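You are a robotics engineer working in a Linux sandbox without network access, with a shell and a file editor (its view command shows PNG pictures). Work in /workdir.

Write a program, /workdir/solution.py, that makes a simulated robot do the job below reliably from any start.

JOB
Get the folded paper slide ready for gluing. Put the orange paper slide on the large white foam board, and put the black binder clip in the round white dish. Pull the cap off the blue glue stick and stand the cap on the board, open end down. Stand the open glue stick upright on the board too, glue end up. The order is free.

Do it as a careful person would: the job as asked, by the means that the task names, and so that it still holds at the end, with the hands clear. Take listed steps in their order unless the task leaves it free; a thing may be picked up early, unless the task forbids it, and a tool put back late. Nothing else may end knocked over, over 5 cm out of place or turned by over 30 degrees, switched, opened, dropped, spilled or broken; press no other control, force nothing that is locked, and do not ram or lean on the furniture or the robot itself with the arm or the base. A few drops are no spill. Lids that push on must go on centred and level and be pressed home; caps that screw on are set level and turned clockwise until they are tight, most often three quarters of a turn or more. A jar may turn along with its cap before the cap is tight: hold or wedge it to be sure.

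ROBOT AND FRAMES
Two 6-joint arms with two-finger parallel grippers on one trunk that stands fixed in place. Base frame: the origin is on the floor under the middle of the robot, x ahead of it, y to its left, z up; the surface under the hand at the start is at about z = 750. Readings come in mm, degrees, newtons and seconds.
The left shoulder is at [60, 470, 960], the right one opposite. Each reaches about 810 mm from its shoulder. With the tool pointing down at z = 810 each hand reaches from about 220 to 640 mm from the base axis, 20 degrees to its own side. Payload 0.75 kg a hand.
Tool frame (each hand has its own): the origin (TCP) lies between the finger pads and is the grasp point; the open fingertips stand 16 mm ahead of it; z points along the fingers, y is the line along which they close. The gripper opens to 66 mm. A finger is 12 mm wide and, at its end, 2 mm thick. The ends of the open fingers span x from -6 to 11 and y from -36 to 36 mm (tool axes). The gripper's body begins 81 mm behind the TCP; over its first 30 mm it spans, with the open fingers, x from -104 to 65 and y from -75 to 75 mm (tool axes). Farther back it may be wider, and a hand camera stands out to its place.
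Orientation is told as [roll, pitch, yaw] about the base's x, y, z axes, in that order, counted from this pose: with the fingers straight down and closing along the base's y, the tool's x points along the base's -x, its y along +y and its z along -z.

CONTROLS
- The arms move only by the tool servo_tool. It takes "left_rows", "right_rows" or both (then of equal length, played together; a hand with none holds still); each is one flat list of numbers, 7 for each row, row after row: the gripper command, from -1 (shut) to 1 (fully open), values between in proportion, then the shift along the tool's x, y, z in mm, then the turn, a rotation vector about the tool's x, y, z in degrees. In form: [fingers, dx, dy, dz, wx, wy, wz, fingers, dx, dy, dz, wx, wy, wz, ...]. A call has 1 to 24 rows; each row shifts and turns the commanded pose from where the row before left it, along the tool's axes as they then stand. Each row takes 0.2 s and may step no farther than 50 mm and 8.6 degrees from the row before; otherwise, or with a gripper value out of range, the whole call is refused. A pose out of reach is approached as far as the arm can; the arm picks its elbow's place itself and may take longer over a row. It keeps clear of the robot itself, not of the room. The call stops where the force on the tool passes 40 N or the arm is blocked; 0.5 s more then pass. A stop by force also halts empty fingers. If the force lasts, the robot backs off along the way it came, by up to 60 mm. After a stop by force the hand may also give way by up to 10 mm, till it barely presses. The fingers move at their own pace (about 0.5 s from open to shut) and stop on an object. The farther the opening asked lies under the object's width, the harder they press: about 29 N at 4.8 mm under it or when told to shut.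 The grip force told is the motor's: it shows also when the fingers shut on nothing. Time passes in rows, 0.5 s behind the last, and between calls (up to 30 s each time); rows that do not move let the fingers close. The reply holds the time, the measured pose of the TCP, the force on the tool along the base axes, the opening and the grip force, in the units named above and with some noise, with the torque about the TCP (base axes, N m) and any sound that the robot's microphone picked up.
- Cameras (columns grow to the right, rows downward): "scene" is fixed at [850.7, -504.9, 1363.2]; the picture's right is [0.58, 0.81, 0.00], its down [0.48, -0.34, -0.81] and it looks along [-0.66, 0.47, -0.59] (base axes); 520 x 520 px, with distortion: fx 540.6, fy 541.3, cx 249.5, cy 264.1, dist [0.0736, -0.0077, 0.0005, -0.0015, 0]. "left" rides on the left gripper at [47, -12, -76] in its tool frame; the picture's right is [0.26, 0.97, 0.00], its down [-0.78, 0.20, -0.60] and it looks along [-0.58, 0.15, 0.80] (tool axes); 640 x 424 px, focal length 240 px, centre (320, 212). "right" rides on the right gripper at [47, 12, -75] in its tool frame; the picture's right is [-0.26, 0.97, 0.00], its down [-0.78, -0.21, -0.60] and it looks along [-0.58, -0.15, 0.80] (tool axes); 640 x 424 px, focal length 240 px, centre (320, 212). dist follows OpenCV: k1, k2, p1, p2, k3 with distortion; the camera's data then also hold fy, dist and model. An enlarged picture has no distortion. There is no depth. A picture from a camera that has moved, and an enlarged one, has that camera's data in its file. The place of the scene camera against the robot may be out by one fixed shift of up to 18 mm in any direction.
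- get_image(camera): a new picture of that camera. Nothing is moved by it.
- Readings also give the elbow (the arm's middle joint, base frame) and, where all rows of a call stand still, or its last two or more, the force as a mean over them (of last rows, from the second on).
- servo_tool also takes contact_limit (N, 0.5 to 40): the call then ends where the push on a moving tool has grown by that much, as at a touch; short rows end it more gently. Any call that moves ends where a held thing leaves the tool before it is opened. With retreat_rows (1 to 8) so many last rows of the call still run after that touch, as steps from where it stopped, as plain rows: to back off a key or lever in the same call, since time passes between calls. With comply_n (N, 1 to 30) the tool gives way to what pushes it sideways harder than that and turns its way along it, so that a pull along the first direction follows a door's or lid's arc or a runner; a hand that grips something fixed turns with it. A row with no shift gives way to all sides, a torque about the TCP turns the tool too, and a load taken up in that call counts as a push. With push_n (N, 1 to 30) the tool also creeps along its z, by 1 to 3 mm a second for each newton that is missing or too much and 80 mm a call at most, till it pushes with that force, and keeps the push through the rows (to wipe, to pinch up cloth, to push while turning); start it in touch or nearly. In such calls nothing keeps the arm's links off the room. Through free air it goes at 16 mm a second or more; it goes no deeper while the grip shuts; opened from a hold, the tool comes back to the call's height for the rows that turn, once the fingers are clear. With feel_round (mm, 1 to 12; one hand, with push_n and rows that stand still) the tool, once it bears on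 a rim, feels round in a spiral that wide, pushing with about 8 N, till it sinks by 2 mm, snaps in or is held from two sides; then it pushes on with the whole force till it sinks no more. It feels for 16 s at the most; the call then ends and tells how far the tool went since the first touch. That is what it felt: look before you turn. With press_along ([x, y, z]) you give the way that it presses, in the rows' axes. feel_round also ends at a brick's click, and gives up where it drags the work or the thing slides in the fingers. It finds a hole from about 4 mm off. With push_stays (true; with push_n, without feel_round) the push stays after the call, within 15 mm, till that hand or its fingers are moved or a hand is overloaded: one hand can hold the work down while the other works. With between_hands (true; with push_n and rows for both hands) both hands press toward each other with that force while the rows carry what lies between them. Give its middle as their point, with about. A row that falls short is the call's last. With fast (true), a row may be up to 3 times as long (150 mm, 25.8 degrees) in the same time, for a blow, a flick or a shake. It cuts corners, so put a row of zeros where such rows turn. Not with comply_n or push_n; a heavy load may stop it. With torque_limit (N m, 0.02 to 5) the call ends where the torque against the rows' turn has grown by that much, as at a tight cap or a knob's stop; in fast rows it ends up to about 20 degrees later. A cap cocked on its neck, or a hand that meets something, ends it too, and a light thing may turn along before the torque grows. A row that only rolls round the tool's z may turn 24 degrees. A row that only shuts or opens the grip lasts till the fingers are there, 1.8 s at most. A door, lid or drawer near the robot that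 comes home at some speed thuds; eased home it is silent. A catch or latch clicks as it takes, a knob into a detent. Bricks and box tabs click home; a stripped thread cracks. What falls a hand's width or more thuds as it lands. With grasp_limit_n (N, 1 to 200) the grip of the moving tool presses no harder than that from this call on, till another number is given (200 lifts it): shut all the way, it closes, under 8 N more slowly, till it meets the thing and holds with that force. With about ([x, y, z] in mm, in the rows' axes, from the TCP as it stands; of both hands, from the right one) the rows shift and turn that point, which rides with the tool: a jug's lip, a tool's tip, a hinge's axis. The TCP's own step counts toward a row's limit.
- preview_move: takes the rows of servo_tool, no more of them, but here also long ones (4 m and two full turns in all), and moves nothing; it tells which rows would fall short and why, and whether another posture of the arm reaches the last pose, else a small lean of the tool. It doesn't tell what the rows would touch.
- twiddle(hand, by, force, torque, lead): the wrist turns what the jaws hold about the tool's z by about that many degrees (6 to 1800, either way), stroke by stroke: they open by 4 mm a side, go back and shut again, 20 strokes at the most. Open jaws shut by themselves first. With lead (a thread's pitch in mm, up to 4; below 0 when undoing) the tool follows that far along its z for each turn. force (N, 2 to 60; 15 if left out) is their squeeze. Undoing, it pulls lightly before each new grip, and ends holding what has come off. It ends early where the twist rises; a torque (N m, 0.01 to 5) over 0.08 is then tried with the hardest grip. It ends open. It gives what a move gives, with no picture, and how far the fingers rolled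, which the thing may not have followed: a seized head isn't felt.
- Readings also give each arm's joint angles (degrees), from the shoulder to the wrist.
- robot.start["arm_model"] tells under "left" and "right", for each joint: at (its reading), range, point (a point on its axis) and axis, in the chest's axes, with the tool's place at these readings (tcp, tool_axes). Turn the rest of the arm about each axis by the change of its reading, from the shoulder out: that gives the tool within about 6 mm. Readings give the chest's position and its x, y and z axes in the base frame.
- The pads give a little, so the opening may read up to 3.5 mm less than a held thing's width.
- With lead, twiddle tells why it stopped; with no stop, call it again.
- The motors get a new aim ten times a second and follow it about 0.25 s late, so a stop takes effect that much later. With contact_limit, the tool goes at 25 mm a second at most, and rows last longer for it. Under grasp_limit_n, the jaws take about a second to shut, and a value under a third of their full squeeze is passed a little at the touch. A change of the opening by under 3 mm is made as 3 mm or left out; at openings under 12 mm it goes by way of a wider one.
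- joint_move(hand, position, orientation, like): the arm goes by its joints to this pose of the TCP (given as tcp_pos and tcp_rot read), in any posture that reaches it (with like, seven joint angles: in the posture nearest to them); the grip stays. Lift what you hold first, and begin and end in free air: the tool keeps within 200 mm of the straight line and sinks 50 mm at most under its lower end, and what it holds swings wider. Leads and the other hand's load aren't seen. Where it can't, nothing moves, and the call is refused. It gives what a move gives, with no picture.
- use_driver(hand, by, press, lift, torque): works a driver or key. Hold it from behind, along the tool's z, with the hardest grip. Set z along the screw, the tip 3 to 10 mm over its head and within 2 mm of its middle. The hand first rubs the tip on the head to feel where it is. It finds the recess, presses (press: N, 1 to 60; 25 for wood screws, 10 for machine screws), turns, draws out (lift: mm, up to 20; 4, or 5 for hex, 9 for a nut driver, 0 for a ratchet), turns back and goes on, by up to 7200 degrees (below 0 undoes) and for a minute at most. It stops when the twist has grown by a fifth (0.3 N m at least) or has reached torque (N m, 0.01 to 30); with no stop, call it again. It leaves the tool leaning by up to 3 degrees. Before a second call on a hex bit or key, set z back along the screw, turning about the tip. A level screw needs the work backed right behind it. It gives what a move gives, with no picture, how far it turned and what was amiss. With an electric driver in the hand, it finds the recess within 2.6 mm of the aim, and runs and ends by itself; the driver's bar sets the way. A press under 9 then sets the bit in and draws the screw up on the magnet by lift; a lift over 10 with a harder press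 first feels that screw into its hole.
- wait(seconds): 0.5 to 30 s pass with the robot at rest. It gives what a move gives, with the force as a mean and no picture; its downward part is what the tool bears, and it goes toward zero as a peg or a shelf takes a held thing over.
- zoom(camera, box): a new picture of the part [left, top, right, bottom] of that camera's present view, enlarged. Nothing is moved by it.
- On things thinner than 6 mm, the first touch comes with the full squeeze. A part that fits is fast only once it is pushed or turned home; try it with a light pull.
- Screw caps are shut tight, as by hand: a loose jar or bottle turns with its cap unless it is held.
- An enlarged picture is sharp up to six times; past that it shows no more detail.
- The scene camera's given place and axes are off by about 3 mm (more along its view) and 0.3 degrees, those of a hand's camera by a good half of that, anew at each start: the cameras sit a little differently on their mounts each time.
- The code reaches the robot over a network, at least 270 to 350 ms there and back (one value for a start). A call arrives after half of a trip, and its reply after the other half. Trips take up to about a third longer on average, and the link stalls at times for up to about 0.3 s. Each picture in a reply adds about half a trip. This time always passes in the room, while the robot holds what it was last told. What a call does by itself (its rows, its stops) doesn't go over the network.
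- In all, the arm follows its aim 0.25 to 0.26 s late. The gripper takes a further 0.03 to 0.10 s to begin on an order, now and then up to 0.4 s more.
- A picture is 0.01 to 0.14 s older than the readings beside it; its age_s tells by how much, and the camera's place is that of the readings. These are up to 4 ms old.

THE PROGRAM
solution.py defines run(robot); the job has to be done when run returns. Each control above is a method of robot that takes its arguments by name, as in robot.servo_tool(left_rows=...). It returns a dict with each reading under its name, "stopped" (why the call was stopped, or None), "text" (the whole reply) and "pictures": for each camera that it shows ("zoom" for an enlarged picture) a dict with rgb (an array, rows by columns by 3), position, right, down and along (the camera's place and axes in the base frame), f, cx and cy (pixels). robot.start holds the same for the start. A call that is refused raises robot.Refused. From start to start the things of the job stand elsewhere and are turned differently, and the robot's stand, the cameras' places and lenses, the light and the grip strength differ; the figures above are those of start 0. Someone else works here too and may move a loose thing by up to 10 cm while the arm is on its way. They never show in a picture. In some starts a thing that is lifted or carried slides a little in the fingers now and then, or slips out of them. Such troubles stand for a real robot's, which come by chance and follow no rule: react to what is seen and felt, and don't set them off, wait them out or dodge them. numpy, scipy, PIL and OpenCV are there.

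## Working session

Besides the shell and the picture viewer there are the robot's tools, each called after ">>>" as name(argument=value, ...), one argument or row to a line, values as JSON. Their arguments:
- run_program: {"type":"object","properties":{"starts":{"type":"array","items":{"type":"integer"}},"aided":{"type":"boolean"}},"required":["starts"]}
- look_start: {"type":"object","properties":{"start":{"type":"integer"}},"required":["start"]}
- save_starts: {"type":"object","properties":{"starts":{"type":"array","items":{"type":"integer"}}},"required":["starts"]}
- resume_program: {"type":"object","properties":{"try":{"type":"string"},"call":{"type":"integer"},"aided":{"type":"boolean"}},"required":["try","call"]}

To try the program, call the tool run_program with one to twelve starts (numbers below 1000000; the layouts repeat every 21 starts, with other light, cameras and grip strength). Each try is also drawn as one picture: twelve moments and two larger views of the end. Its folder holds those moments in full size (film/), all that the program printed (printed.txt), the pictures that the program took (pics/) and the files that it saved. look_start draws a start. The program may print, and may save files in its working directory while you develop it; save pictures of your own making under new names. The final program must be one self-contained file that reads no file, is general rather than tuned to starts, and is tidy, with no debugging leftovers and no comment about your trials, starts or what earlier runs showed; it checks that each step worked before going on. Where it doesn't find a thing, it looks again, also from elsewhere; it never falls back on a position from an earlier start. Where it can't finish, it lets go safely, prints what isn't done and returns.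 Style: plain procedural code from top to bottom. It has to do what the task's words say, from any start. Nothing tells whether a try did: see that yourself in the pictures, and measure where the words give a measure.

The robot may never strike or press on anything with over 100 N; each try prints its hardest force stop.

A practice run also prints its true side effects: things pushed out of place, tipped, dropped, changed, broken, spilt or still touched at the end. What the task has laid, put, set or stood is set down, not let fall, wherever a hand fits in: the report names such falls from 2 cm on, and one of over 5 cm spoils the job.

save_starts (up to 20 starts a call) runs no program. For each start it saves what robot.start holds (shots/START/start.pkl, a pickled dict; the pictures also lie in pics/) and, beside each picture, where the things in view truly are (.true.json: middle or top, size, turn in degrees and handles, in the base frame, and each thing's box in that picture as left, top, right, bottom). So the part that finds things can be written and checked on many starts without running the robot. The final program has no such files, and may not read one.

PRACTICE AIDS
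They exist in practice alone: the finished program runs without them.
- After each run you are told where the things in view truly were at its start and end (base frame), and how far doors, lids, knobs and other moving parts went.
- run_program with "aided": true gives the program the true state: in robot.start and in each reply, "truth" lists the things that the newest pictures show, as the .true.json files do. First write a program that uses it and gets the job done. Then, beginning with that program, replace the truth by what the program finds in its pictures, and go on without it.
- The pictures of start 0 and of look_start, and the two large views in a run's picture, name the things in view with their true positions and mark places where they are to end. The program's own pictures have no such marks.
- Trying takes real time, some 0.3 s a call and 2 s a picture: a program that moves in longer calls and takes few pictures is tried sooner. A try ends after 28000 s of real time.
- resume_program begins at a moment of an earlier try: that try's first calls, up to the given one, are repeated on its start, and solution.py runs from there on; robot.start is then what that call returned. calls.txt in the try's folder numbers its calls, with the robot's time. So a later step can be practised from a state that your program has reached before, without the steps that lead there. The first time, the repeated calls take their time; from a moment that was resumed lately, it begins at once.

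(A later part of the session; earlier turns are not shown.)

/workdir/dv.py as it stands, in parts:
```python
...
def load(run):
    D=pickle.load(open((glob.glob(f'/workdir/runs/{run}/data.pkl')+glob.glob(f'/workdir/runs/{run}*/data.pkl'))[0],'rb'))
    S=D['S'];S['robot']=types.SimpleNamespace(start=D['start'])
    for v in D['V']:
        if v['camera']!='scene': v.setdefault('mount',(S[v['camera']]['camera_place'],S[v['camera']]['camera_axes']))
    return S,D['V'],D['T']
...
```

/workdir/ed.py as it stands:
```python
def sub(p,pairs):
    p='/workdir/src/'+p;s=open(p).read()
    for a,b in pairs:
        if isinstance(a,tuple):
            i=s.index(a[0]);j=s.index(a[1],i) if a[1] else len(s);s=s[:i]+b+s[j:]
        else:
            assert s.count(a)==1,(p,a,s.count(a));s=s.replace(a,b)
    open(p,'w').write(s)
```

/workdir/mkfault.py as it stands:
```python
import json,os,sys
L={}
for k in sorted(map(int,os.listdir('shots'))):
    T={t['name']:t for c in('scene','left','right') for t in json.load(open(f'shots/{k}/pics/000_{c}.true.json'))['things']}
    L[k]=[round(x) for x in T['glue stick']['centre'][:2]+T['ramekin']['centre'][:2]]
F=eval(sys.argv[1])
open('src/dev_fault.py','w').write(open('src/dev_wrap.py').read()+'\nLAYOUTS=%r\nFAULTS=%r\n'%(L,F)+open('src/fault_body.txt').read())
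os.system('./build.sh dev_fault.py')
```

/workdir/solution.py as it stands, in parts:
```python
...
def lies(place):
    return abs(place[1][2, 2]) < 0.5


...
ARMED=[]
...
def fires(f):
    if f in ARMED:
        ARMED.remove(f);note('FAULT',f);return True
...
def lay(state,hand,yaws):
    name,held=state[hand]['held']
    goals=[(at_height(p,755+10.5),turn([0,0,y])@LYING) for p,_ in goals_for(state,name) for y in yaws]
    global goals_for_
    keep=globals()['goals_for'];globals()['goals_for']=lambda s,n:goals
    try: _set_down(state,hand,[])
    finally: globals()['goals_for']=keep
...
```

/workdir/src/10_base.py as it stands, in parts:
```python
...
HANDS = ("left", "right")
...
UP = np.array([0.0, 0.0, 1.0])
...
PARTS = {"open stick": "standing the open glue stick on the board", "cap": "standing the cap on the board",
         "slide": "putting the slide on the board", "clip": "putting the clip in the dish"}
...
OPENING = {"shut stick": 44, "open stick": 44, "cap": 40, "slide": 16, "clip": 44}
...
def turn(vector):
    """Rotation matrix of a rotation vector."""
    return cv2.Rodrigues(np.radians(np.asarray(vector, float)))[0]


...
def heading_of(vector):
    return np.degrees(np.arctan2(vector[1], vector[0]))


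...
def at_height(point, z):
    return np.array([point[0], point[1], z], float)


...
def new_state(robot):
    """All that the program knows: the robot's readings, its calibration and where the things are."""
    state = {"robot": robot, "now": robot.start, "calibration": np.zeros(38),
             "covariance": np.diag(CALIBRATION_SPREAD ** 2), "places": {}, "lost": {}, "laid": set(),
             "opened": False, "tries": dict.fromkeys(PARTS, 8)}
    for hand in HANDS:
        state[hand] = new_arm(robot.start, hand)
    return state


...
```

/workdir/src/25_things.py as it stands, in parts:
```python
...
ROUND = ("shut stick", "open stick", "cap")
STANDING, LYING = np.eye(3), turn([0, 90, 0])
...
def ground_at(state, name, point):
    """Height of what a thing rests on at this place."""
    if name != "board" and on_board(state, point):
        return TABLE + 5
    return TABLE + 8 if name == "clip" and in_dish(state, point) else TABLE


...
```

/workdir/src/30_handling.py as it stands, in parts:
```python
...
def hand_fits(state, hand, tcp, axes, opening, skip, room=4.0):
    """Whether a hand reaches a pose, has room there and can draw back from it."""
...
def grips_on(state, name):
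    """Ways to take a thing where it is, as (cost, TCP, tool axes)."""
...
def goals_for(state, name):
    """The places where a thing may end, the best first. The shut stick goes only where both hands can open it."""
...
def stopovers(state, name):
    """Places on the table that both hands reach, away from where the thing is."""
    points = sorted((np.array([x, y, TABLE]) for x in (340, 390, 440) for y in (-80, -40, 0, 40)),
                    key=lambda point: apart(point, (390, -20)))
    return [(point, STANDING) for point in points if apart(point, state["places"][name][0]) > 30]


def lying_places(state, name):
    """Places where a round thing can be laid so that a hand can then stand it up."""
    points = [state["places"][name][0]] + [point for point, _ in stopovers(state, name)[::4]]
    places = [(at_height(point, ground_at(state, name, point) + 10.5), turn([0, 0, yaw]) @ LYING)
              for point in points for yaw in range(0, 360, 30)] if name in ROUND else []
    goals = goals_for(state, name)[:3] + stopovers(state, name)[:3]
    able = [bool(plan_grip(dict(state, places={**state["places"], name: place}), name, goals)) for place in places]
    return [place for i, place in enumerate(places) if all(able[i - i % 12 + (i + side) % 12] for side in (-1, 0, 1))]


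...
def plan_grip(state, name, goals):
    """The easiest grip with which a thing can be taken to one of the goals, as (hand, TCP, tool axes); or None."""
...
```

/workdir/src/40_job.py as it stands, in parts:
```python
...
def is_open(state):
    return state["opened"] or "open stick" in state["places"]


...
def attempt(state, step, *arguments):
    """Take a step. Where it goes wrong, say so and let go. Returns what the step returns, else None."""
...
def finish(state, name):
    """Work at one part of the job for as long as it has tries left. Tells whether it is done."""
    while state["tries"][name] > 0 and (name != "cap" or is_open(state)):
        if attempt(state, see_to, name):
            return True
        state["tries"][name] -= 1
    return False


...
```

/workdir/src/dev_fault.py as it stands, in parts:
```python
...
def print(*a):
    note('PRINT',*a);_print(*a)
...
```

```bash
cd /workdir && cat dv.py; ls /tmp/t1*.py; cat /tmp/t15.py; ls runs | tail -20
```

```text
import glob,pickle,types,time,sys
from PIL import Image
for f in sorted(glob.glob('/workdir/src/[0-9]*.py')): exec(compile(open(f).read(),f,'exec'))
np.set_printoptions(precision=2,suppress=True,linewidth=220)
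def load(run):
    D=pickle.load(open((glob.glob(f'/workdir/runs/{run}/data.pkl')+glob.glob(f'/workdir/runs/{run}*/data.pkl'))[0],'rb'))
    S=D['S'];S['robot']=types.SimpleNamespace(start=D['start'])
    for v in D['V']:
        if v['camera']!='scene': v.setdefault('mount',(S[v['camera']]['camera_place'],S[v['camera']]['camera_axes']))
    return S,D['V'],D['T']
def reset(S):
    S['calibration']=np.zeros(38);S['covariance']=np.diag(CALIBRATION_SPREAD**2)
def sheet(ims,cols,out='/tmp/a.png',size=None):
    if size: ims=[cv2.resize(i,size,interpolation=cv2.INTER_AREA if i.shape[1]>size[0] else cv2.INTER_CUBIC) for i in ims]
    ims=[i if i.ndim==3 else np.dstack([i]*3) for i in ims]
    w=max(i.shape[1] for i in ims);h=max(i.shape[0] for i in ims)
    M=np.zeros((h*((len(ims)+cols-1)//cols),w*cols,3),np.uint8)
    for k,i in enumerate(ims): M[(k//cols)*h:(k//cols)*h+i.shape[0],(k%cols)*w:(k%cols)*w+i.shape[1]]=i
    Image.fromarray(M).save(out)
import json
def shot(k):
    st=pickle.load(open(f'/workdir/shots/{k}/start.pkl','rb'));T={}
    for c in('scene','left','right'):
        for t in json.load(open(f'/workdir/shots/{k}/pics/000_{c}.true.json'))['things']: T.setdefault(t['name'],{}).update(t)
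    S=new_state(types.SimpleNamespace(start=st))
    return S,as_view(S,'scene',st['pictures']['scene']),T
RUNS=['007_start1','007_start3','007_start9','007_start13','007_start14','007_start16']
def overlay(v,cam,parts,size=320,mask=None,margin=.35):
    px=project(v,cam,np.vstack([p for p,c in parts]));lo,hi=px.min(0),px.max(0);c=(lo+hi)/2;k=size/((hi-lo).max()*(1+margin))
    M=np.array([[k,0,size/2-k*c[0]],[0,k,size/2-k*c[1]]])
    im=cv2.warpAffine(v['rgb'],M,(size,size),flags=cv2.INTER_CUBIC)
    if mask is not None:
        m=cv2.warpAffine(mask.astype(np.uint8)*255,M,(size,size),flags=cv2.INTER_LINEAR)>127
        im[cv2.morphologyEx(m.astype(np.uint8),cv2.MORPH_GRADIENT,np.ones((2,2)))>0]=(255,255,0)
    for p,col in parts: cv2.polylines(im,[np.int32((hull_of(v,cam,p)@M[:,:2].T+M[:,2])*8)],True,(255,0,0) if col else (0,255,0),1,cv2.LINE_AA,3)
    return im
/tmp/t10.py
/tmp/t11.py
/tmp/t12.py
/tmp/t13.py
/tmp/t14.py
/tmp/t15.py
exec(open('dv.py').read())
note=lambda *a:None
src=open('src/30_handling.py').read()
exec(src.replace('(0, 0, 10), PAD[2], attitude(heading, tilt)) for heading in range(-180, 180, 15) for tilt in (55, -35)',sys.argv[1]))
S,V,T=load('016_start12');v=V[43];S['calibration']=v['cal'];S['places']=dict(v['places'])
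for p in ([321,121,778],[345,5,773],[300,170,778]):
    S['places']['cap']=(np.array(p,float),turn([180,0,0]))
    t=time.time();g=lying_places(S,'cap');pl=plan_grip(S,'cap',g);print([(x[0][:2].round().tolist(),round(heading_of(x[1][:,2]))) for x in g],pl and (pl[0],pl[2][:,2]),round(time.time()-t,1))
014_start10
014_start13
014_start14
014_start6
014_start7
014_start8
014_start9
015_start11
015_start12
015_start15
015_start16
015_start17
015_start18
015_start19
016_start11
016_start12
016_start15
016_start16
016_start17
016_start18
```

```bash
cd /workdir && cat > /tmp/t16.py <<'EOF'
exec(open('dv.py').read())
note=lambda *a:None
def lying_places(state, name):
    points = [state["places"][name][0]] + [point for point, _ in stopovers(state, name)[::4]]
    places = [(at_height(point, ground_at(state, name, point) + 10.5), turn([0, 0, yaw]) @ LYING)
              for point in points for yaw in range(0, 360, 30)] if name in ROUND else []
    goals = goals_for(state, name)[:3] + stopovers(state, name)[:3]
    able = [bool(plan_grip(dict(state, places={**state["places"], name: place}), name, goals)) for place in places]
    print(np.int32(able).reshape(-1,12))
    return [place for i, place in enumerate(places) if able[i]]
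S,V,T=load('016_start12');v=V[43];S['calibration']=v['cal'];S['places']=dict(v['places'])
print({k:np.round(p[0]) for k,p in S['places'].items()})
for p in ([321,121,778],[345,5,773],[300,170,778]):
    S['places']['cap']=(np.array(p,float),turn([180,0,0]))
    t=time.time();g=lying_places(S,'cap');pl=plan_grip(S,'cap',g);print(len(g),pl and (pl[0],pl[2][:,2]),round(time.time()-t,1))
    gr=grips_on(S,'cap')
    print('fitting',[(h,round(heading_of(a[:,2])),round(np.degrees(np.arccos(-a[2,2]))),round(heading_of(np.cross(a[:,1],UP)))) for h in HANDS for c,t_,a in gr if hand_fits(S,h,t_,a,OPENING['cap'],['cap'])])
EOF
python3 /tmp/t16.py
```

```text
{'dish': array([ 290., -284.,  750.]), 'slide': array([502.,  14., 750.]), 'clip': array([ 492., -146.,  750.]), 'open stick': array([326.,  69., 755.]), 'board': array([322., 150., 750.]), 'cap': array([321., 121., 778.])}
[[1 1 1 1 0 0 0 0 0 1 0 0]
 [0 0 1 1 0 1 1 1 0 1 0 0]
 [0 0 0 0 0 0 1 1 0 1 1 0]
 [0 0 0 1 1 0 0 0 0 0 1 0]]
18 ('left', array([ 0.21, -0.79, -0.57])) 18.7
fitting [('left', -165, 55, -165), ('left', -150, 55, -150), ('left', -135, 55, -135), ('left', -120, 55, -120), ('left', -105, 55, -105), ('left', -90, 55, -90), ('left', -75, 55, -75), ('left', -165, 35, 15), ('left', -150, 35, 30), ('left', -135, 35, 45), ('left', -120, 35, 60), ('left', -105, 35, 75), ('left', -90, 35, 90), ('left', -75, 35, 105), ('right', 90, 35, -90), ('right', 90, 55, 90)]
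[[0 0 0 0 0 0 0 0 0 1 1 0]
 [0 0 1 1 0 1 1 1 0 1 0 0]
 [0 0 0 0 0 0 0 1 0 1 0 0]
 [0 0 0 0 0 0 0 0 0 1 1 0]]
12 ('right', array([ 0.21,  0.79, -0.57])) 14.3
fitting [('left', -135, 55, -135), ('left', -135, 35, 45), ('right', 75, 35, -105), ('right', 90, 35, -90), ('right', 105, 35, -75), ('right', 120, 35, -60), ('right', 135, 35, -45), ('right', 75, 55, 75), ('right', 90, 55, 90), ('right', 105, 55, 105), ('right', 120, 55, 120), ('right', 135, 55, 135)]
[[1 1 1 1 0 0 0 0 0 0 0 1]
 [0 0 1 1 0 1 1 1 0 1 0 0]
 [0 0 0 0 0 0 1 1 0 1 1 0]
 [0 0 0 1 1 0 0 0 0 0 1 0]]
18 ('left', array([ 0.  , -0.82, -0.57])) 20.5
fitting [('left', -165, 55, -165), ('left', -150, 55, -150), ('left', -135, 55, -135), ('left', -120, 55, -120), ('left', -105, 55, -105), ('left', -90, 55, -90), ('left', 165, 35, -15), ('left', 180, 35, 0), ('left', -165, 35, 15), ('left', -150, 35, 30), ('left', -135, 35, 45), ('left', -120, 35, 60), ('left', -105, 35, 75), ('left', -90, 35, 90), ('left', -75, 35, 105)]
```

```bash
cd /workdir && python3 - <<'EOF'
from ed import sub
sub('src/30_handling.py',[('''    """Places where a round thing can be laid so that a hand can then stand it up."""''','''    """Places where a round thing can be laid so that a hand can then stand it up; first those that allow a turn."""'''),
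('''    return [place for i, place in enumerate(places) if all(able[i - i % 12 + (i + side) % 12] for side in (-1, 0, 1))]''',
'''    leeway = {i: sum(able[i - i % 12 + (i + side) % 12] for side in (-1, 1)) for i in np.flatnonzero(able)}
    return [places[i] for i in sorted(leeway, key=leeway.get, reverse=True)]''')])
EOF
grep -h FAULT runs/016_start12/log.txt runs/016_start16/log.txt; python3 mkfault.py "{12:['topple cap','invert'],16:['topple open'],19:['topple cap','invert'],11:['topple open'],17:['drop clip','topple shut stick']}" && python3 -c "import ast;ast.parse(open('solution.py').read())"
```

```text
171 v23 FAULT drop cap
248 v32 FAULT invert
243 v32 FAULT topple open
Traceback (most recent call last):
  File "<stdin>", line 2, in <module>
  File "/workdir/ed.py", line 2, in sub
    p='/workdir/src/'+p;s=open(p).read()
                          ~~~~^^^
FileNotFoundError: [Errno 2] No such file or directory: '/workdir/src/src/30_handling.py'
```

>>> run_program(
  starts=[11,12,16,17,19],
  aided=true,
)

```text
start 11: the program ran to its end; ended at 759 s after 381 calls; force stops 0; side effects: none; picture: runs/017_start11/film.png
truly, at the start (base frame, mm): paper slide middle [506.0, 63.0, 761.0], its own corners [[450.0, 108.0, 758.0], [435.0, 73.0, 758.0], [544.0, 32.0, 750.0], [555.0, 57.0, 750.0]], 75% lying open; foam base board top [320.0, 200.0, 755.0], turned -90.0 degrees; binder clip middle [474.0, -1.0, 758.0], turned -136.0 degrees; ramekin middle [424.0, -115.0, 773.0], turned 48.0 degrees; glue stick middle [380.0, -30.0, 791.0], turned -90.0 degrees; glue stick cap middle [380.0, -30.0, 822.0], turned -90.0 degrees; blue glue stick knob middle [380.0, -30.0, 756.0], turned to -0.0 degrees (shut 0.0, open 720.0);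 black binder clip upper wire middle [469.0, -6.0, 766.0], turned to -0.0 degrees (shut 0.0, open 160.0); black binder clip lower wire middle [465.0, -9.0, 751.0], turned to -0.0 degrees (shut 0.0, open 160.0); black binder clip jaw middle [475.0, 0.0, 758.0], turned to -0.0 degrees (shut 0.0, open 38.0); foam base board middle [320.0, 200.0, 752.0], turned -90.0 degrees; paper swim ring middle [543.0, -102.0, 750.0], its own corners [[532.0, -91.0, 750.0], [532.0, -113.0, 750.0], [554.0, -113.0, 750.0], [554.0, -91.0, 750.0]], 100% lying open; paper air bed middle [546.0, -98.0, 750.0], its own corners [[530.0, -93.0, 750.0], [536.0, -112.0, 750.0], [566.0, -101.0, 750.0], [560.0, -83.0, 750.0]], 100% lying open; paper parasol middle [612.0, -126.0, 774.0], turned -75.0 degrees; wooden parasol stand middle [500.0, -345.0, 763.0], turned -90.0 degrees; paper swim ring middle [430.0, -385.0, 750.0], its own corners [[419.0, -374.0, 750.0], [419.0, -396.0, 750.0], [441.0, -396.0, 750.0], [441.0, -374.0, 750.0]], 100% lying open
truly, at the end (base frame, mm): paper slide middle [330.0, 258.0, 766.0], its own corners [[272.0, 300.0, 763.0], [259.0, 264.0, 763.0], [370.0, 229.0, 755.0], [380.0, 255.0, 755.0]], 74% lying open; foam base board top [321.0, 206.0, 755.0], turned -90.0 degrees; binder clip middle [422.0, -117.0, 766.0], turned -135.0 degrees; ramekin middle [424.0, -115.0, 773.0], turned 48.0 degrees; glue stick middle [319.0, 124.0, 796.0], turned 73.0 degrees; paper swim ring middle [430.0, -385.0, 750.0], its own corners [[419.0, -374.0, 750.0], [419.0, -396.0, 750.0], [441.0, -396.0, 750.0], [441.0, -374.0, 750.0]], 100% lying open; paper swim ring middle [435.0, -315.0, 750.0], its own corners [[424.0, -304.0, 750.0], [424.0, -326.0, 750.0], [446.0, -326.0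, 750.0], [446.0, -304.0, 750.0]], 100% lying open; craft paper sheet middle [512.0, 485.0, 750.0], its own corners [[411.0, 564.0, 750.0], [403.0, 417.0, 750.0], [613.0, 406.0, 750.0], [621.0, 553.0, 750.0]], 100% lying open; wooden parasol stand middle [500.0, -345.0, 763.0], turned -90.0 degrees; foam base board middle [321.0, 206.0, 752.0], turned -90.0 degrees; glue stick cap middle [322.0, 175.0, 766.0], turned -90.0 degrees; blue glue stick glue middle [319.0, 124.0, 805.0], slid to -0.0 (shut 0.0, open 8.0); blue glue stick knob middle [319.0, 124.0, 761.0], turned to 0.0 degrees (shut 0.0, open 720.0); hot glue rod middle [647.0, -502.0, 868.0], slid to 0.0 (shut 0.0, open 45.0); glue gun switch middle [653.0, -541.0, 889.0], slid to 0.0 (shut 0.0, open 8.0); craft paper sheet middle [515.0, 655.0, 750.0], its own corners [[408.0, 725.0, 751.0], [413.0, 577.0, 750.0], [623.0, 585.0, 750.0], [617.0, 733.0, 750.0]], 100% lying open
truly, parts that move: blue glue stick knob turns from 0 (shut) to 720 (open) degrees: -0 at the start, -0 to -0 on the way, 0 at the end; black binder clip upper wire turns from 0 (shut) to 160 (open) degrees: -0 at the start, -0 to -0 on the way, -0 at the end; black binder clip lower wire turns from 0 (shut) to 160 (open) degrees: -0 at the start, -0 to 0.1 on the way, -0 at the end; black binder clip jaw turns from 0 (shut) to 38 (open) degrees: -0 at the start, -0 to -0 on the way, -0 at the end; hot glue rod slides from 0 (shut) to 45 (open) mm: 0 at the start, 0 to 0 on the way, 0 at the end; glue gun switch slides from 0 (shut) to 8 (open) mm: 0 at the start, 0 to 0 on the way, 0 at the end; glue gun trigger slides from 0 (shut) to 10 (open) mm: -0 at the start, -0 to -0 on the way, -0 at the end; blue glue stick glue slides from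 0 (shut) to 8 (open) mm: -0 at the start, -0 to -0 on the way, -0 at the end
layout 11 ['topple open']
the open stick has slipped out
all done

start 12: the program ran to its end; ended at 750 s after 317 calls; force stops 0; side effects: glue stick/cap tipped; picture: runs/017_start12/film.png
truly, at the start (base frame, mm): paper slide middle [506.0, 13.0, 761.0], its own corners [[450.0, 58.0, 758.0], [435.0, 23.0, 758.0], [544.0, -18.0, 750.0], [555.0, 7.0, 750.0]], 75% lying open; foam base board top [320.0, 150.0, 755.0], turned -90.0 degrees; binder clip middle [495.0, -145.0, 758.0], turned 0.0 degrees; ramekin middle [291.0, -285.0, 773.0], turned -91.0 degrees; glue stick middle [380.0, -80.0, 791.0], turned -90.0 degrees; glue stick cap middle [380.0, -80.0, 822.0], turned -90.0 degrees; foam base board middle [320.0, 150.0, 752.0], turned -90.0 degrees; blue glue stick knob middle [380.0, -80.0, 756.0], turned to -0.0 degrees (shut 0.0, open 720.0); black binder clip upper wire middle [502.0, -145.0, 766.0], turned to -0.0 degrees (shut 0.0, open 160.0); black binder clip jaw middle [493.0, -145.0, 758.0], turned to -0.0 degrees (shut 0.0, open 38.0); black binder clip lower wire middle [507.0, -145.0, 751.0], turned to -0.0 degrees (shut 0.0, open 160.0); paper swim ring middle [543.0, -152.0, 750.0], its own corners [[532.0, -141.0, 750.0], [532.0, -163.0, 750.0], [554.0, -163.0, 750.0], [554.0, -141.0, 750.0]], 100% lying open; paper air bed middle [546.0, -148.0, 750.0], its own corners [[530.0, -143.0, 750.0], [536.0, -162.0, 750.0], [566.0, -151.0, 750.0], [560.0, -133.0, 750.0]], 100% lying open; paper swim ring middle [435.0, -365.0, 750.0], its own corners [[424.0, -354.0, 750.0], [424.0, -376.0, 750.0], [446.0, -376.0, 750.0], [446.0, -354.0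, 750.0]], 100% lying open; paper pool middle [618.0, 235.0, 767.0], turned -80.0 degrees; paper parasol middle [612.0, -176.0, 774.0], turned -75.0 degrees
truly, at the end (base frame, mm): paper slide middle [330.0, 203.0, 766.0], its own corners [[275.0, 249.0, 763.0], [259.0, 214.0, 763.0], [367.0, 170.0, 755.0], [379.0, 196.0, 755.0]], 74% lying open; foam base board top [320.0, 150.0, 755.0], turned -90.0 degrees; binder clip middle [295.0, -284.0, 766.0], turned 0.0 degrees; ramekin middle [291.0, -285.0, 773.0], turned -91.0 degrees; glue stick middle [323.0, 70.0, 796.0], turned -69.0 degrees; black binder clip upper wire middle [302.0, -284.0, 774.0], turned to -0.0 degrees (shut 0.0, open 160.0); black binder clip jaw middle [293.0, -284.0, 766.0], turned to -0.0 degrees (shut 0.0, open 38.0); black binder clip lower wire middle [307.0, -284.0, 759.0], turned to -0.0 degrees (shut 0.0, open 160.0); paper swim ring middle [430.0, -435.0, 750.0], its own corners [[419.0, -424.0, 750.0], [419.0, -446.0, 750.0], [441.0, -446.0, 750.0], [441.0, -424.0, 750.0]], 100% lying open; paper swim ring middle [435.0, -365.0, 750.0], its own corners [[424.0, -354.0, 750.0], [424.0, -376.0, 750.0], [446.0, -376.0, 750.0], [446.0, -354.0, 750.0]], 100% lying open; wooden parasol stand middle [500.0, -395.0, 763.0], turned -90.0 degrees; craft paper sheet middle [512.0, 435.0, 750.0], its own corners [[411.0, 514.0, 750.0], [403.0, 367.0, 750.0], [613.0, 356.0, 750.0], [621.0, 503.0, 750.0]], 100% lying open; foam base board middle [320.0, 150.0, 752.0], turned -90.0 degrees; craft paper sheet middle [515.0, 605.0, 750.0], its own corners [[408.0, 675.0, 751.0], [413.0, 527.0, 750.0], [623.0, 535.0, 750.0], [617.0, 683.0, 750.0]], 100% lying open; hot glue rod middle [647.0,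 -552.0, 868.0], slid to 0.0 (shut 0.0, open 45.0); glue gun switch middle [653.0, -591.0, 889.0], slid to 0.0 (shut 0.0, open 8.0)
truly, parts that move: blue glue stick knob turns from 0 (shut) to 720 (open) degrees: -0 at the start, -0 to -0 on the way, 0 at the end; black binder clip upper wire turns from 0 (shut) to 160 (open) degrees: -0 at the start, -0 to -0 on the way, -0 at the end; black binder clip jaw turns from 0 (shut) to 38 (open) degrees: -0 at the start, -0 to -0 on the way, -0 at the end; black binder clip lower wire turns from 0 (shut) to 160 (open) degrees: -0 at the start, -0 to 0.1 on the way, -0 at the end; hot glue rod slides from 0 (shut) to 45 (open) mm: 0 at the start, 0 to 0 on the way, 0 at the end; glue gun switch slides from 0 (shut) to 8 (open) mm: 0 at the start, 0 to 0 on the way, 0 at the end; desk lamp switch turns from -12 (shut) to 12 (open) degrees: 12 at the start, 12 to 12 on the way, 12 at the end; blue glue stick glue slides from 0 (shut) to 8 (open) mm: 0 at the start, 0 to 0 on the way, 0 at the end
layout 12 ['topple cap', 'invert']
the cap has slipped out
no hand can get at the cap
no hand can get at the cap
no hand can get at the cap
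no hand can get at the cap
no hand can get at the cap
no hand can get at the cap
no hand can get at the cap
no hand can get at the cap
not done: standing the cap on the board

start 16: the program ran to its end; ended at 704 s after 377 calls; force stops 0; side effects: none; picture: runs/017_start16/film.png
truly, at the start (base frame, mm): paper slide middle [506.0, 13.0, 761.0], its own corners [[450.0, 58.0, 758.0], [435.0, 23.0, 758.0], [544.0, -18.0, 750.0], [555.0, 7.0, 750.0]], 75% lying open; foam base board top [320.0, 150.0, 755.0], turned -90.0 degrees; binder clip middle [496.0, -61.0, 758.0], turned 68.0 degrees; ramekin middle [257.0, -283.0, 773.0], turned 39.0 degrees; glue stick middle [380.0, -80.0, 791.0], turned -90.0 degrees; foam base board middle [320.0, 150.0, 752.0], turned -90.0 degrees; glue stick cap middle [380.0, -80.0, 822.0], turned -90.0 degrees; blue glue stick knob middle [380.0, -80.0, 756.0], turned to -0.0 degrees (shut 0.0, open 720.0); paper pool middle [618.0, 235.0, 767.0], turned -80.0 degrees; black binder clip upper wire middle [498.0, -55.0, 766.0], turned to -0.0 degrees (shut 0.0, open 160.0); black binder clip lower wire middle [501.0, -50.0, 751.0], turned to -0.0 degrees (shut 0.0, open 160.0); black binder clip jaw middle [495.0, -63.0, 758.0], turned to -0.0 degrees (shut 0.0, open 38.0); craft paper sheet middle [512.0, 435.0, 750.0], its own corners [[411.0, 514.0, 750.0], [403.0, 367.0, 750.0], [613.0, 356.0, 750.0], [621.0, 503.0, 750.0]], 100% lying open; paper swim ring middle [543.0, -152.0, 750.0], its own corners [[532.0, -141.0, 750.0], [532.0, -163.0, 750.0], [554.0, -163.0, 750.0], [554.0, -141.0, 750.0]], 100% lying open; paper air bed middle [546.0, -148.0, 750.0], its own corners [[530.0, -143.0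, 750.0], [536.0, -162.0, 750.0], [566.0, -151.0, 750.0], [560.0, -133.0, 750.0]], 100% lying open; paper swim ring middle [435.0, -365.0, 750.0], its own corners [[424.0, -354.0, 750.0], [424.0, -376.0, 750.0], [446.0, -376.0, 750.0], [446.0, -354.0, 750.0]], 100% lying open
truly, at the end (base frame, mm): paper slide middle [328.0, 201.0, 765.0], its own corners [[269.0, 242.0, 763.0], [257.0, 205.0, 763.0], [369.0, 172.0, 755.0], [378.0, 198.0, 755.0]], 75% lying open; foam base board top [321.0, 151.0, 755.0], turned -90.0 degrees; ramekin middle [257.0, -283.0, 773.0], turned 39.0 degrees; glue stick middle [323.0, 73.0, 796.0], turned 91.0 degrees; black binder clip upper wire middle [261.0, -275.0, 774.0], turned to -0.0 degrees (shut 0.0, open 160.0); black binder clip jaw middle [258.0, -283.0, 766.0], turned to -0.0 degrees (shut 0.0, open 38.0); paper swim ring middle [430.0, -435.0, 750.0], its own corners [[419.0, -424.0, 750.0], [419.0, -446.0, 750.0], [441.0, -446.0, 750.0], [441.0, -424.0, 750.0]], 100% lying open; black binder clip lower wire middle [263.0, -270.0, 759.0], turned to -0.0 degrees (shut 0.0, open 160.0); paper swim ring middle [435.0, -365.0, 750.0], its own corners [[424.0, -354.0, 750.0], [424.0, -376.0, 750.0], [446.0, -376.0, 750.0], [446.0, -354.0, 750.0]], 100% lying open; wooden parasol stand middle [500.0, -395.0, 763.0], turned -90.0 degrees; craft paper sheet middle [512.0, 435.0, 750.0], its own corners [[411.0, 514.0, 750.0], [403.0, 367.0, 750.0], [613.0, 356.0, 750.0], [621.0, 503.0, 750.0]], 100% lying open; foam base board middle [321.0, 151.0, 752.0], turned -90.0 degrees; craft paper sheet middle [515.0, 605.0, 750.0], its own corners [[408.0, 675.0, 751.0], [413.0, 527.0, 750.0], [623.0, 535.0, 750.0], [617.0, 683.0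, 750.0]], 100% lying open; glue stick cap middle [322.0, 120.0, 766.0], turned -71.0 degrees; hot glue rod middle [647.0, -552.0, 868.0], slid to 0.0 (shut 0.0, open 45.0); blue glue stick glue middle [323.0, 73.0, 805.0], slid to 0.0 (shut 0.0, open 8.0)
truly, parts that move: blue glue stick knob turns from 0 (shut) to 720 (open) degrees: -0 at the start, -0 to 0.9 on the way, 0.7 at the end; black binder clip upper wire turns from 0 (shut) to 160 (open) degrees: -0 at the start, -0 to -0 on the way, -0 at the end; black binder clip lower wire turns from 0 (shut) to 160 (open) degrees: -0 at the start, -0 to 0.1 on the way, -0 at the end; black binder clip jaw turns from 0 (shut) to 38 (open) degrees: -0 at the start, -0 to -0 on the way, -0 at the end; hot glue rod slides from 0 (shut) to 45 (open) mm: 0 at the start, 0 to 0 on the way, 0 at the end; glue gun switch slides from 0 (shut) to 8 (open) mm: 0 at the start, 0 to 0 on the way, 0 at the end; blue glue stick glue slides from 0 (shut) to 8 (open) mm: 0 at the start, 0 to 0 on the way, 0 at the end
layout 16 ['topple open']
the open stick has slipped out
all done

start 17: the program ran to its end; ended at 709 s after 378 calls; force stops 0; side effects: none; picture: runs/017_start17/film.png
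truly, at the start (base frame, mm): paper slide middle [556.0, 63.0, 761.0], its own corners [[500.0, 108.0, 758.0], [485.0, 73.0, 758.0], [594.0, 32.0, 750.0], [605.0, 57.0, 750.0]], 75% lying open; foam base board top [370.0, 200.0, 755.0], turned -90.0 degrees; binder clip middle [553.0, -127.0, 758.0], turned 106.0 degrees; ramekin middle [390.0, -112.0, 773.0], turned -110.0 degrees; glue stick middle [430.0, -30.0, 791.0], turned -90.0 degrees; glue stick cap middle [430.0, -30.0, 822.0], turned -90.0 degrees; blue glue stick knob middle [430.0, -30.0, 756.0], turned to -0.0 degrees (shut 0.0, open 720.0); black binder clip upper wire middle [551.0, -121.0, 766.0], turned to -0.0 degrees (shut 0.0, open 160.0); black binder clip jaw middle [554.0, -129.0, 758.0], turned to -0.0 degrees (shut 0.0, open 38.0); paper swim ring middle [485.0, -315.0, 750.0], its own corners [[474.0, -304.0, 750.0], [474.0, -326.0, 750.0], [496.0, -326.0, 750.0], [496.0, -304.0, 750.0]], 100% lying open; black binder clip lower wire middle [550.0, -115.0, 751.0], turned to -0.0 degrees (shut 0.0, open 160.0); paper swim ring middle [593.0, -102.0, 750.0], its own corners [[582.0, -91.0, 750.0], [582.0, -113.0, 750.0], [604.0, -113.0, 750.0], [604.0, -91.0, 750.0]], 100% lying open; paper air bed middle [596.0, -98.0, 750.0], its own corners [[580.0, -93.0, 750.0], [586.0, -112.0, 750.0], [616.0, -101.0, 750.0], [610.0, -83.0, 750.0]], 100% lying open; wooden parasol stand middle [550.0, -345.0, 763.0], turned -90.0 degrees; paper swim ring middle [480.0, -385.0, 750.0], its own corners [[469.0, -374.0, 750.0], [469.0, -396.0, 750.0], [491.0, -396.0, 750.0], [491.0, -374.0, 750.0]], 100% lying open; foam base board middle [370.0, 200.0, 752.0], turned -90.0 degrees
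truly, at the end (base frame, mm): paper slide middle [378.0, 251.0, 766.0], its own corners [[319.0, 292.0, 763.0], [307.0, 256.0, 763.0], [418.0, 223.0, 755.0], [427.0, 249.0, 755.0]], 74% lying open; foam base board top [371.0, 200.0, 755.0], turned -90.0 degrees; binder clip middle [397.0, -112.0, 761.0], turned -69.0 degrees; ramekin middle [393.0, -111.0, 773.0], turned -109.0 degrees; glue stick middle [372.0, 121.0, 796.0], turned -4.0 degrees; paper swim ring middle [480.0, -385.0, 750.0], its own corners [[469.0, -374.0, 750.0], [469.0, -396.0, 750.0], [491.0, -396.0, 750.0], [491.0, -374.0, 750.0]], 100% lying open; paper swim ring middle [485.0, -315.0, 750.0], its own corners [[474.0, -304.0, 750.0], [474.0, -326.0, 750.0], [496.0, -326.0, 750.0], [496.0, -304.0, 750.0]], 100% lying open; foam base board middle [371.0, 200.0, 752.0], turned -90.0 degrees; wooden parasol stand middle [550.0, -345.0, 763.0], turned -90.0 degrees; glue stick cap middle [370.0, 173.0, 766.0], turned -4.0 degrees; craft paper sheet middle [562.0, 485.0, 750.0], its own corners [[461.0, 564.0, 750.0], [453.0, 417.0, 750.0], [663.0, 406.0, 750.0], [671.0, 553.0, 750.0]], 100% lying open; blue glue stick glue middle [372.0, 121.0, 805.0], slid to -0.0 (shut 0.0, open 8.0); black binder clip lower wire middle [399.0, -116.0, 774.0], turned to -0.0 degrees (shut 0.0, open 160.0); blue glue stick knob middle [372.0, 121.0, 761.0], turned to 0.0 degrees (shut 0.0, open 720.0); hot glue rod middle [697.0, -502.0, 868.0], slid to 0.0 (shut 0.0, open 45.0); craft paper sheet middle [565.0, 655.0, 750.0], its own corners [[458.0, 725.0, 751.0], [463.0, 577.0, 750.0], [673.0, 585.0, 750.0], [667.0, 733.0, 750.0]], 100% lying open
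truly, parts that move: blue glue stick knob turns from 0 (shut) to 720 (open) degrees: -0 at the start, -0 to 0.1 on the way, 0 at the end; black binder clip upper wire turns from 0 (shut) to 160 (open) degrees: -0 at the start, -0 to 0.1 on the way, -0 at the end; black binder clip jaw turns from 0 (shut) to 38 (open) degrees: -0 at the start, -0 to -0 on the way, -0 at the end; black binder clip lower wire turns from 0 (shut) to 160 (open) degrees: -0 at the start, -0 to -0 on the way, -0 at the end; hot glue rod slides from 0 (shut) to 45 (open) mm: 0 at the start, 0 to 0 on the way, 0 at the end; glue gun switch slides from 0 (shut) to 8 (open) mm: 0 at the start, 0 to 0 on the way, 0 at the end; blue glue stick glue slides from 0 (shut) to 8 (open) mm: -0 at the start, -0 to -0 on the way, -0 at the end
layout 17 ['drop clip', 'topple shut stick']
the shut stick has slipped out
the clip has slipped out
all done

start 19: the program ran to its end; ended at 728 s after 366 calls; force stops 0; side effects: none; picture: runs/017_start19/film.png
truly, at the start (base frame, mm): paper slide middle [506.0, 13.0, 761.0], its own corners [[450.0, 58.0, 758.0], [435.0, 23.0, 758.0], [544.0, -18.0, 750.0], [555.0, 7.0, 750.0]], 75% lying open; foam base board top [320.0, 150.0, 755.0], turned -90.0 degrees; binder clip middle [468.0, -43.0, 758.0], turned -10.0 degrees; ramekin middle [344.0, -171.0, 773.0], turned -81.0 degrees; glue stick middle [380.0, -80.0, 791.0], turned -90.0 degrees; glue stick cap middle [380.0, -80.0, 822.0], turned -90.0 degrees; foam base board middle [320.0, 150.0, 752.0], turned -90.0 degrees; blue glue stick knob middle [380.0, -80.0, 756.0], turned to -0.0 degrees (shut 0.0, open 720.0); black binder clip upper wire middle [474.0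, -44.0, 766.0], turned to -0.0 degrees (shut 0.0, open 160.0); black binder clip jaw middle [466.0, -43.0, 758.0], turned to -0.0 degrees (shut 0.0, open 38.0); paper swim ring middle [435.0, -365.0, 750.0], its own corners [[424.0, -354.0, 750.0], [424.0, -376.0, 750.0], [446.0, -376.0, 750.0], [446.0, -354.0, 750.0]], 100% lying open; paper swim ring middle [543.0, -152.0, 750.0], its own corners [[532.0, -141.0, 750.0], [532.0, -163.0, 750.0], [554.0, -163.0, 750.0], [554.0, -141.0, 750.0]], 100% lying open; paper air bed middle [546.0, -148.0, 750.0], its own corners [[530.0, -143.0, 750.0], [536.0, -162.0, 750.0], [566.0, -151.0, 750.0], [560.0, -133.0, 750.0]], 100% lying open; black binder clip lower wire middle [480.0, -45.0, 751.0], turned to -0.0 degrees (shut 0.0, open 160.0); paper parasol middle [612.0, -176.0, 774.0], turned -75.0 degrees; paper swim ring middle [430.0, -435.0, 750.0], its own corners [[419.0, -424.0, 750.0], [419.0, -446.0, 750.0], [441.0, -446.0, 750.0], [441.0, -424.0, 750.0]], 100% lying open
truly, at the end (base frame, mm): paper slide middle [328.0, 198.0, 766.0], its own corners [[270.0, 240.0, 763.0], [256.0, 204.0, 763.0], [367.0, 167.0, 755.0], [377.0, 194.0, 755.0]], 73% lying open; foam base board top [320.0, 150.0, 755.0], turned -90.0 degrees; binder clip middle [351.0, -169.0, 766.0], turned -11.0 degrees; ramekin middle [344.0, -171.0, 773.0], turned -81.0 degrees; glue stick middle [324.0, 67.0, 796.0], turned -86.0 degrees; paper swim ring middle [430.0, -435.0, 750.0], its own corners [[419.0, -424.0, 750.0], [419.0, -446.0, 750.0], [441.0, -446.0, 750.0], [441.0, -424.0, 750.0]], 100% lying open; paper swim ring middle [435.0, -365.0, 750.0], its own corners [[424.0, -354.0, 750.0], [424.0, -376.0, 750.0], [446.0, -376.0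, 750.0], [446.0, -354.0, 750.0]], 100% lying open; wooden parasol stand middle [500.0, -395.0, 763.0], turned -90.0 degrees; craft paper sheet middle [512.0, 435.0, 750.0], its own corners [[411.0, 514.0, 750.0], [403.0, 367.0, 750.0], [613.0, 355.0, 750.0], [621.0, 503.0, 750.0]], 100% lying open; black binder clip upper wire middle [358.0, -171.0, 774.0], turned to -0.0 degrees (shut 0.0, open 160.0); black binder clip jaw middle [349.0, -169.0, 766.0], turned to -0.0 degrees (shut 0.0, open 38.0); foam base board middle [320.0, 150.0, 752.0], turned -90.0 degrees; glue stick cap middle [322.0, 119.0, 766.0], turned 167.0 degrees; hot glue rod middle [647.0, -552.0, 868.0], slid to 0.0 (shut 0.0, open 45.0); blue glue stick glue middle [324.0, 67.0, 805.0], slid to 0.0 (shut 0.0, open 8.0); glue gun switch middle [653.0, -591.0, 889.0], slid to 0.0 (shut 0.0, open 8.0)
truly, parts that move: blue glue stick knob turns from 0 (shut) to 720 (open) degrees: -0 at the start, -0 to -0 on the way, 0 at the end; black binder clip upper wire turns from 0 (shut) to 160 (open) degrees: -0 at the start, -0 to -0 on the way, -0 at the end; black binder clip jaw turns from 0 (shut) to 38 (open) degrees: -0 at the start, -0 to -0 on the way, -0 at the end; black binder clip lower wire turns from 0 (shut) to 160 (open) degrees: -0 at the start, -0 to 0.1 on the way, -0 at the end; hot glue rod slides from 0 (shut) to 45 (open) mm: 0 at the start, 0 to 0 on the way, 0 at the end; glue gun switch slides from 0 (shut) to 8 (open) mm: 0 at the start, 0 to 0 on the way, 0 at the end; blue glue stick glue slides from 0 (shut) to 8 (open) mm: 0 at the start, 0 to 0 on the way, 0 at the end
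layout 19 ['topple cap', 'invert']
the cap has slipped out
all done
```

```bash
cd /workdir && python3 - <<'EOF'
from ed import sub
sub('30_handling.py',[('''    """Places where a round thing can be laid so that a hand can then stand it up."""''','''    """Places where a round thing can be laid so that a hand can then stand it up; first those that allow a turn."""'''),
('''    return [place for i, place in enumerate(places) if all(able[i - i % 12 + (i + side) % 12] for side in (-1, 0, 1))]''',
'''    leeway = {i: sum(able[i - i % 12 + (i + side) % 12] for side in (-1, 1)) for i in np.flatnonzero(able)}
    return [places[i] for i in sorted(leeway, key=leeway.get, reverse=True)]''')])
EOF
grep -n leeway src/30_handling.py; for k in 19 12; do echo == $k; sed -n '/FAULT topple/,$p' runs/017_start$k/log.txt | grep -E "FAULT|plan|carry|both|hollow|PRINT|TRUTH" | cut -c1-230 | head -32; done
```

```text
250:    leeway = {i: sum(able[i - i % 12 + (i + side) % 12] for side in (-1, 1)) for i in np.flatnonzero(able)}
251:    return [places[i] for i in sorted(leeway, key=leeway.get, reverse=True)]
== 19
173 v20 FAULT topple cap
181 v20 PRINT the cap has slipped out
196 v21 TRUTH paper slide [506  13 761] yNone tNone; binder clip [468 -43 758] y-10.0 t0; ramekin [ 344 -171  773] y-81.0 t0; glue stick [323  67 796] y-86.0 t0; glue stick cap [291 128 766] y-147.0 t90
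222 v24 both open stick [328.1  68.9 755. ] y0 up1.0 0.73
232 v25 TRUTH paper slide [506  13 761] yNone tNone; binder clip [468 -43 758] y-10.0 t0; ramekin [ 344 -171  773] y-81.0 t0; glue stick [323  67 796] y-86.0 t0; glue stick cap [291 128 766] y-147.0 t90
256 v29 both cap [301.6 118.6 765.5] y119 up0.0 0.83
256 v29 hollow 23 0.72 1.00
256 v29 FAULT invert
256 v29 plan cap left [296.3 128.3 775. ] [ 0.  0. -1.] lying_places
286 v31 carry cap [301.6 118.6 765.5] y60 up0.0 [-0.  0. -1.]
314 v36 TRUTH paper slide [506  13 761] yNone tNone; binder clip [468 -43 758] y-10.0 t0; ramekin [ 344 -171  773] y-81.0 t0; glue stick [324  67 796] y-86.0 t0; glue stick cap [303 128 766] y150.0 t90
336 v39 both cap [303.7 117.7 765.5] y65 up0.0 0.82
336 v39 hollow 23 0.62 0.90
336 v39 hollow 0 0.32 0.00
336 v39 plan cap left [306.3 123.1 775. ] [ 0.  0. -1.] lying_places
369 v41 carry cap [313.5 138.5 765.5] y30 up0.0 [-0.01  0.01 -1.  ]
399 v46 TRUTH paper slide [506  13 761] yNone tNone; binder clip [468 -43 758] y-10.0 t0; ramekin [ 344 -171  773] y-81.0 t0; glue stick [323  67 796] y-86.0 t0; glue stick cap [319 141 766] y-60.0 t90
421 v49 both cap [314.  136.1 765.5] y27 up0.0 0.84
421 v49 hollow 0 0.55 0.96
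421 v49 plan cap left [332.8 145.6 773.1] [-0.51 -0.26 -0.82] goals_for
438 v51 carry cap [325.2 120.3 750. ] y0 up1.0 [ 0.02 -0.82 -0.57]
471 v56 TRUTH paper slide [506  13 761] yNone tNone; binder clip [468 -43 758] y-10.0 t0; ramekin [ 344 -171  773] y-81.0 t0; glue stick [324  67 796] y-86.0 t0; glue stick cap [322 119 766] y167.0 t0
495 v59 both cap [327.9 118.8 755. ] y0 up1.0 0.85
495 v59 hollow 23 0.58 0.00
495 v59 hollow 23 0.59 0.00
501 v60 TRUTH paper slide [506  13 761] yNone tNone; binder clip [468 -43 758] y-10.0 t0; ramekin [ 344 -171  773] y-81.0 t0; glue stick [324  67 796] y-86.0 t0; glue stick cap [322 119 766] y167.0 t0
510 v62 plan slide left [521.   35.1 778.2] [ 0.05 -0.55 -0.84] goals_for
528 v64 carry slide [325.3 207.5 750. ] y0 up1.0 [ 0.05 -0.55 -0.84]
556 v69 TRUTH paper slide [328 198 766] yNone tNone; binder clip [468 -43 758] y-10.0 t0; ramekin [ 344 -171  773] y-81.0 t0; glue stick [324  67 796] y-86.0 t0; glue stick cap [322 119 766] y167.0 t0
571 v72 TRUTH paper slide [328 198 766] yNone tNone; binder clip [468 -43 758] y-10.0 t0; ramekin [ 344 -171  773] y-81.0 t0; glue stick [324  67 796] y-86.0 t0; glue stick cap [322 119 766] y167.0 t0
584 v75 plan clip right [471.9 -42.3 771.1] [ 0.17 -0.03 -0.98] goals_for
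612 v77 carry clip [ 351. -171.  750.] y0 up1.0 [ 0.  0. -1.]
== 12
197 v24 FAULT topple cap
205 v24 PRINT the cap has slipped out
219 v25 TRUTH paper slide [512  13 761] yNone tNone; binder clip [ 495 -145  758] y0.0 t0; ramekin [ 291 -285  773] y-91.0 t0; glue stick [323  70 796] y-69.0 t0
244 v28 both open stick [322.7  70.5 755. ] y0 up1.0 0.76
253 v29 TRUTH paper slide [512  13 761] yNone tNone; binder clip [ 495 -145  758] y0.0 t0; ramekin [ 291 -285  773] y-91.0 t0; glue stick [323  70 796] y-69.0 t0
276 v33 both cap [446.5  44.7 760.5] y105 up0.0 0.80
276 v33 hollow 23 0.63 1.00
276 v33 hollow 23 0.65 1.00
276 v33 FAULT invert
276 v33 PRINT no hand can get at the cap
295 v34 TRUTH paper slide [512  13 761] yNone tNone; binder clip [ 495 -145  758] y0.0 t0; ramekin [ 291 -285  773] y-91.0 t0; glue stick [323  70 796] y-69.0 t0
312 v37 both cap [446.5  44.8 760.5] y104 up0.0 0.80
312 v37 hollow 23 0.62 1.00
312 v37 hollow 23 0.66 1.00
312 v37 PRINT no hand can get at the cap
332 v38 TRUTH paper slide [512  13 761] yNone tNone; binder clip [ 495 -145  758] y0.0 t0; ramekin [ 291 -285  773] y-91.0 t0; glue stick [323  70 796] y-69.0 t0
348 v41 both cap [446.9  45.  760.5] y106 up0.0 0.81
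348 v41 hollow 23 0.64 1.00
348 v41 hollow 23 0.64 1.00
348 v41 PRINT no hand can get at the cap
369 v42 TRUTH paper slide [512  13 761] yNone tNone; binder clip [ 495 -145  758] y0.0 t0; ramekin [ 291 -285  773] y-91.0 t0; glue stick [323  70 796] y-69.0 t0
386 v45 both cap [446.7  44.7 760.5] y105 up0.0 0.80
386 v45 hollow 23 0.63 1.00
386 v45 hollow 23 0.65 1.00
386 v45 PRINT no hand can get at the cap
407 v46 TRUTH paper slide [512  13 761] yNone tNone; binder clip [ 495 -145  758] y0.0 t0; ramekin [ 291 -285  773] y-91.0 t0; glue stick [323  70 796] y-69.0 t0
423 v49 both cap [446.8  44.8 760.5] y105 up0.0 0.80
423 v49 hollow 23 0.63 1.00
423 v49 hollow 23 0.65 1.00
423 v49 PRINT no hand can get at the cap
446 v50 TRUTH paper slide [512  13 761] yNone tNone; binder clip [ 495 -145  758] y0.0 t0; ramekin [ 291 -285  773] y-91.0 t0; glue stick [323  70 796] y-69.0 t0
463 v53 both cap [446.8  44.9 760.5] y105 up0.0 0.80
```

```bash
cd /workdir && python3 - <<'EOF'
from ed import sub
sub('40_job.py',[('''    """Work at one part of the job for as long as it has tries left. Tells whether it is done."""
    while state["tries"][name] > 0 and (name != "cap" or is_open(state)):
        if attempt(state, see_to, name):
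            return True
        state["tries"][name] -= 1
''','''    """Work at one part of the job. Tells whether it is done.

    After two failures running the other parts go first, as their things may be in the way.
    """
    results = []
    while state["tries"][name] > 0 and results[-2:] != [None, None] and (name != "cap" or is_open(state)):
        results.append(attempt(state, see_to, name))
        if results[-1]:
            return True
        state["tries"][name] -= 1
'''),('dict.fromkeys(PARTS, 8)','dict.fromkeys(PARTS, 10)')][:1])
sub('10_base.py',[('dict.fromkeys(PARTS, 8)','dict.fromkeys(PARTS, 10)')])
EOF
cat >> src/fault_body.txt <<'EOF'
_uncap_sd=set_down
def set_down(state,hand,fallbacks):
    name,held=state[hand]['held']
    if name=='cap' and fires('upend'):
        lay(state,hand,range(0,360,30));ARMED.append('invert2');return
    _uncap_sd(state,hand,fallbacks)
_rwr2=right_way_round
def right_way_round(state,views,place):
    p,a=_rwr2(state,views,place)
    if lies((p,a)) and 'invert2' in ARMED: return p+23*a[:,2],a@turn([180,0,0])
    if not lies((p,a)): fires('invert2')
    return p,a
EOF
python3 mkfault.py "{12:['topple cap'],19:['upend'],11:['upend'],18:['topple cap','drop slide']}" && python3 -c "import ast;ast.parse(open('solution.py').read())" && grep -n "results\[-2" solution.py
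```

```text
1531:    while state["tries"][name] > 0 and results[-2:] != [None, None] and (name != "cap" or is_open(state)):
```

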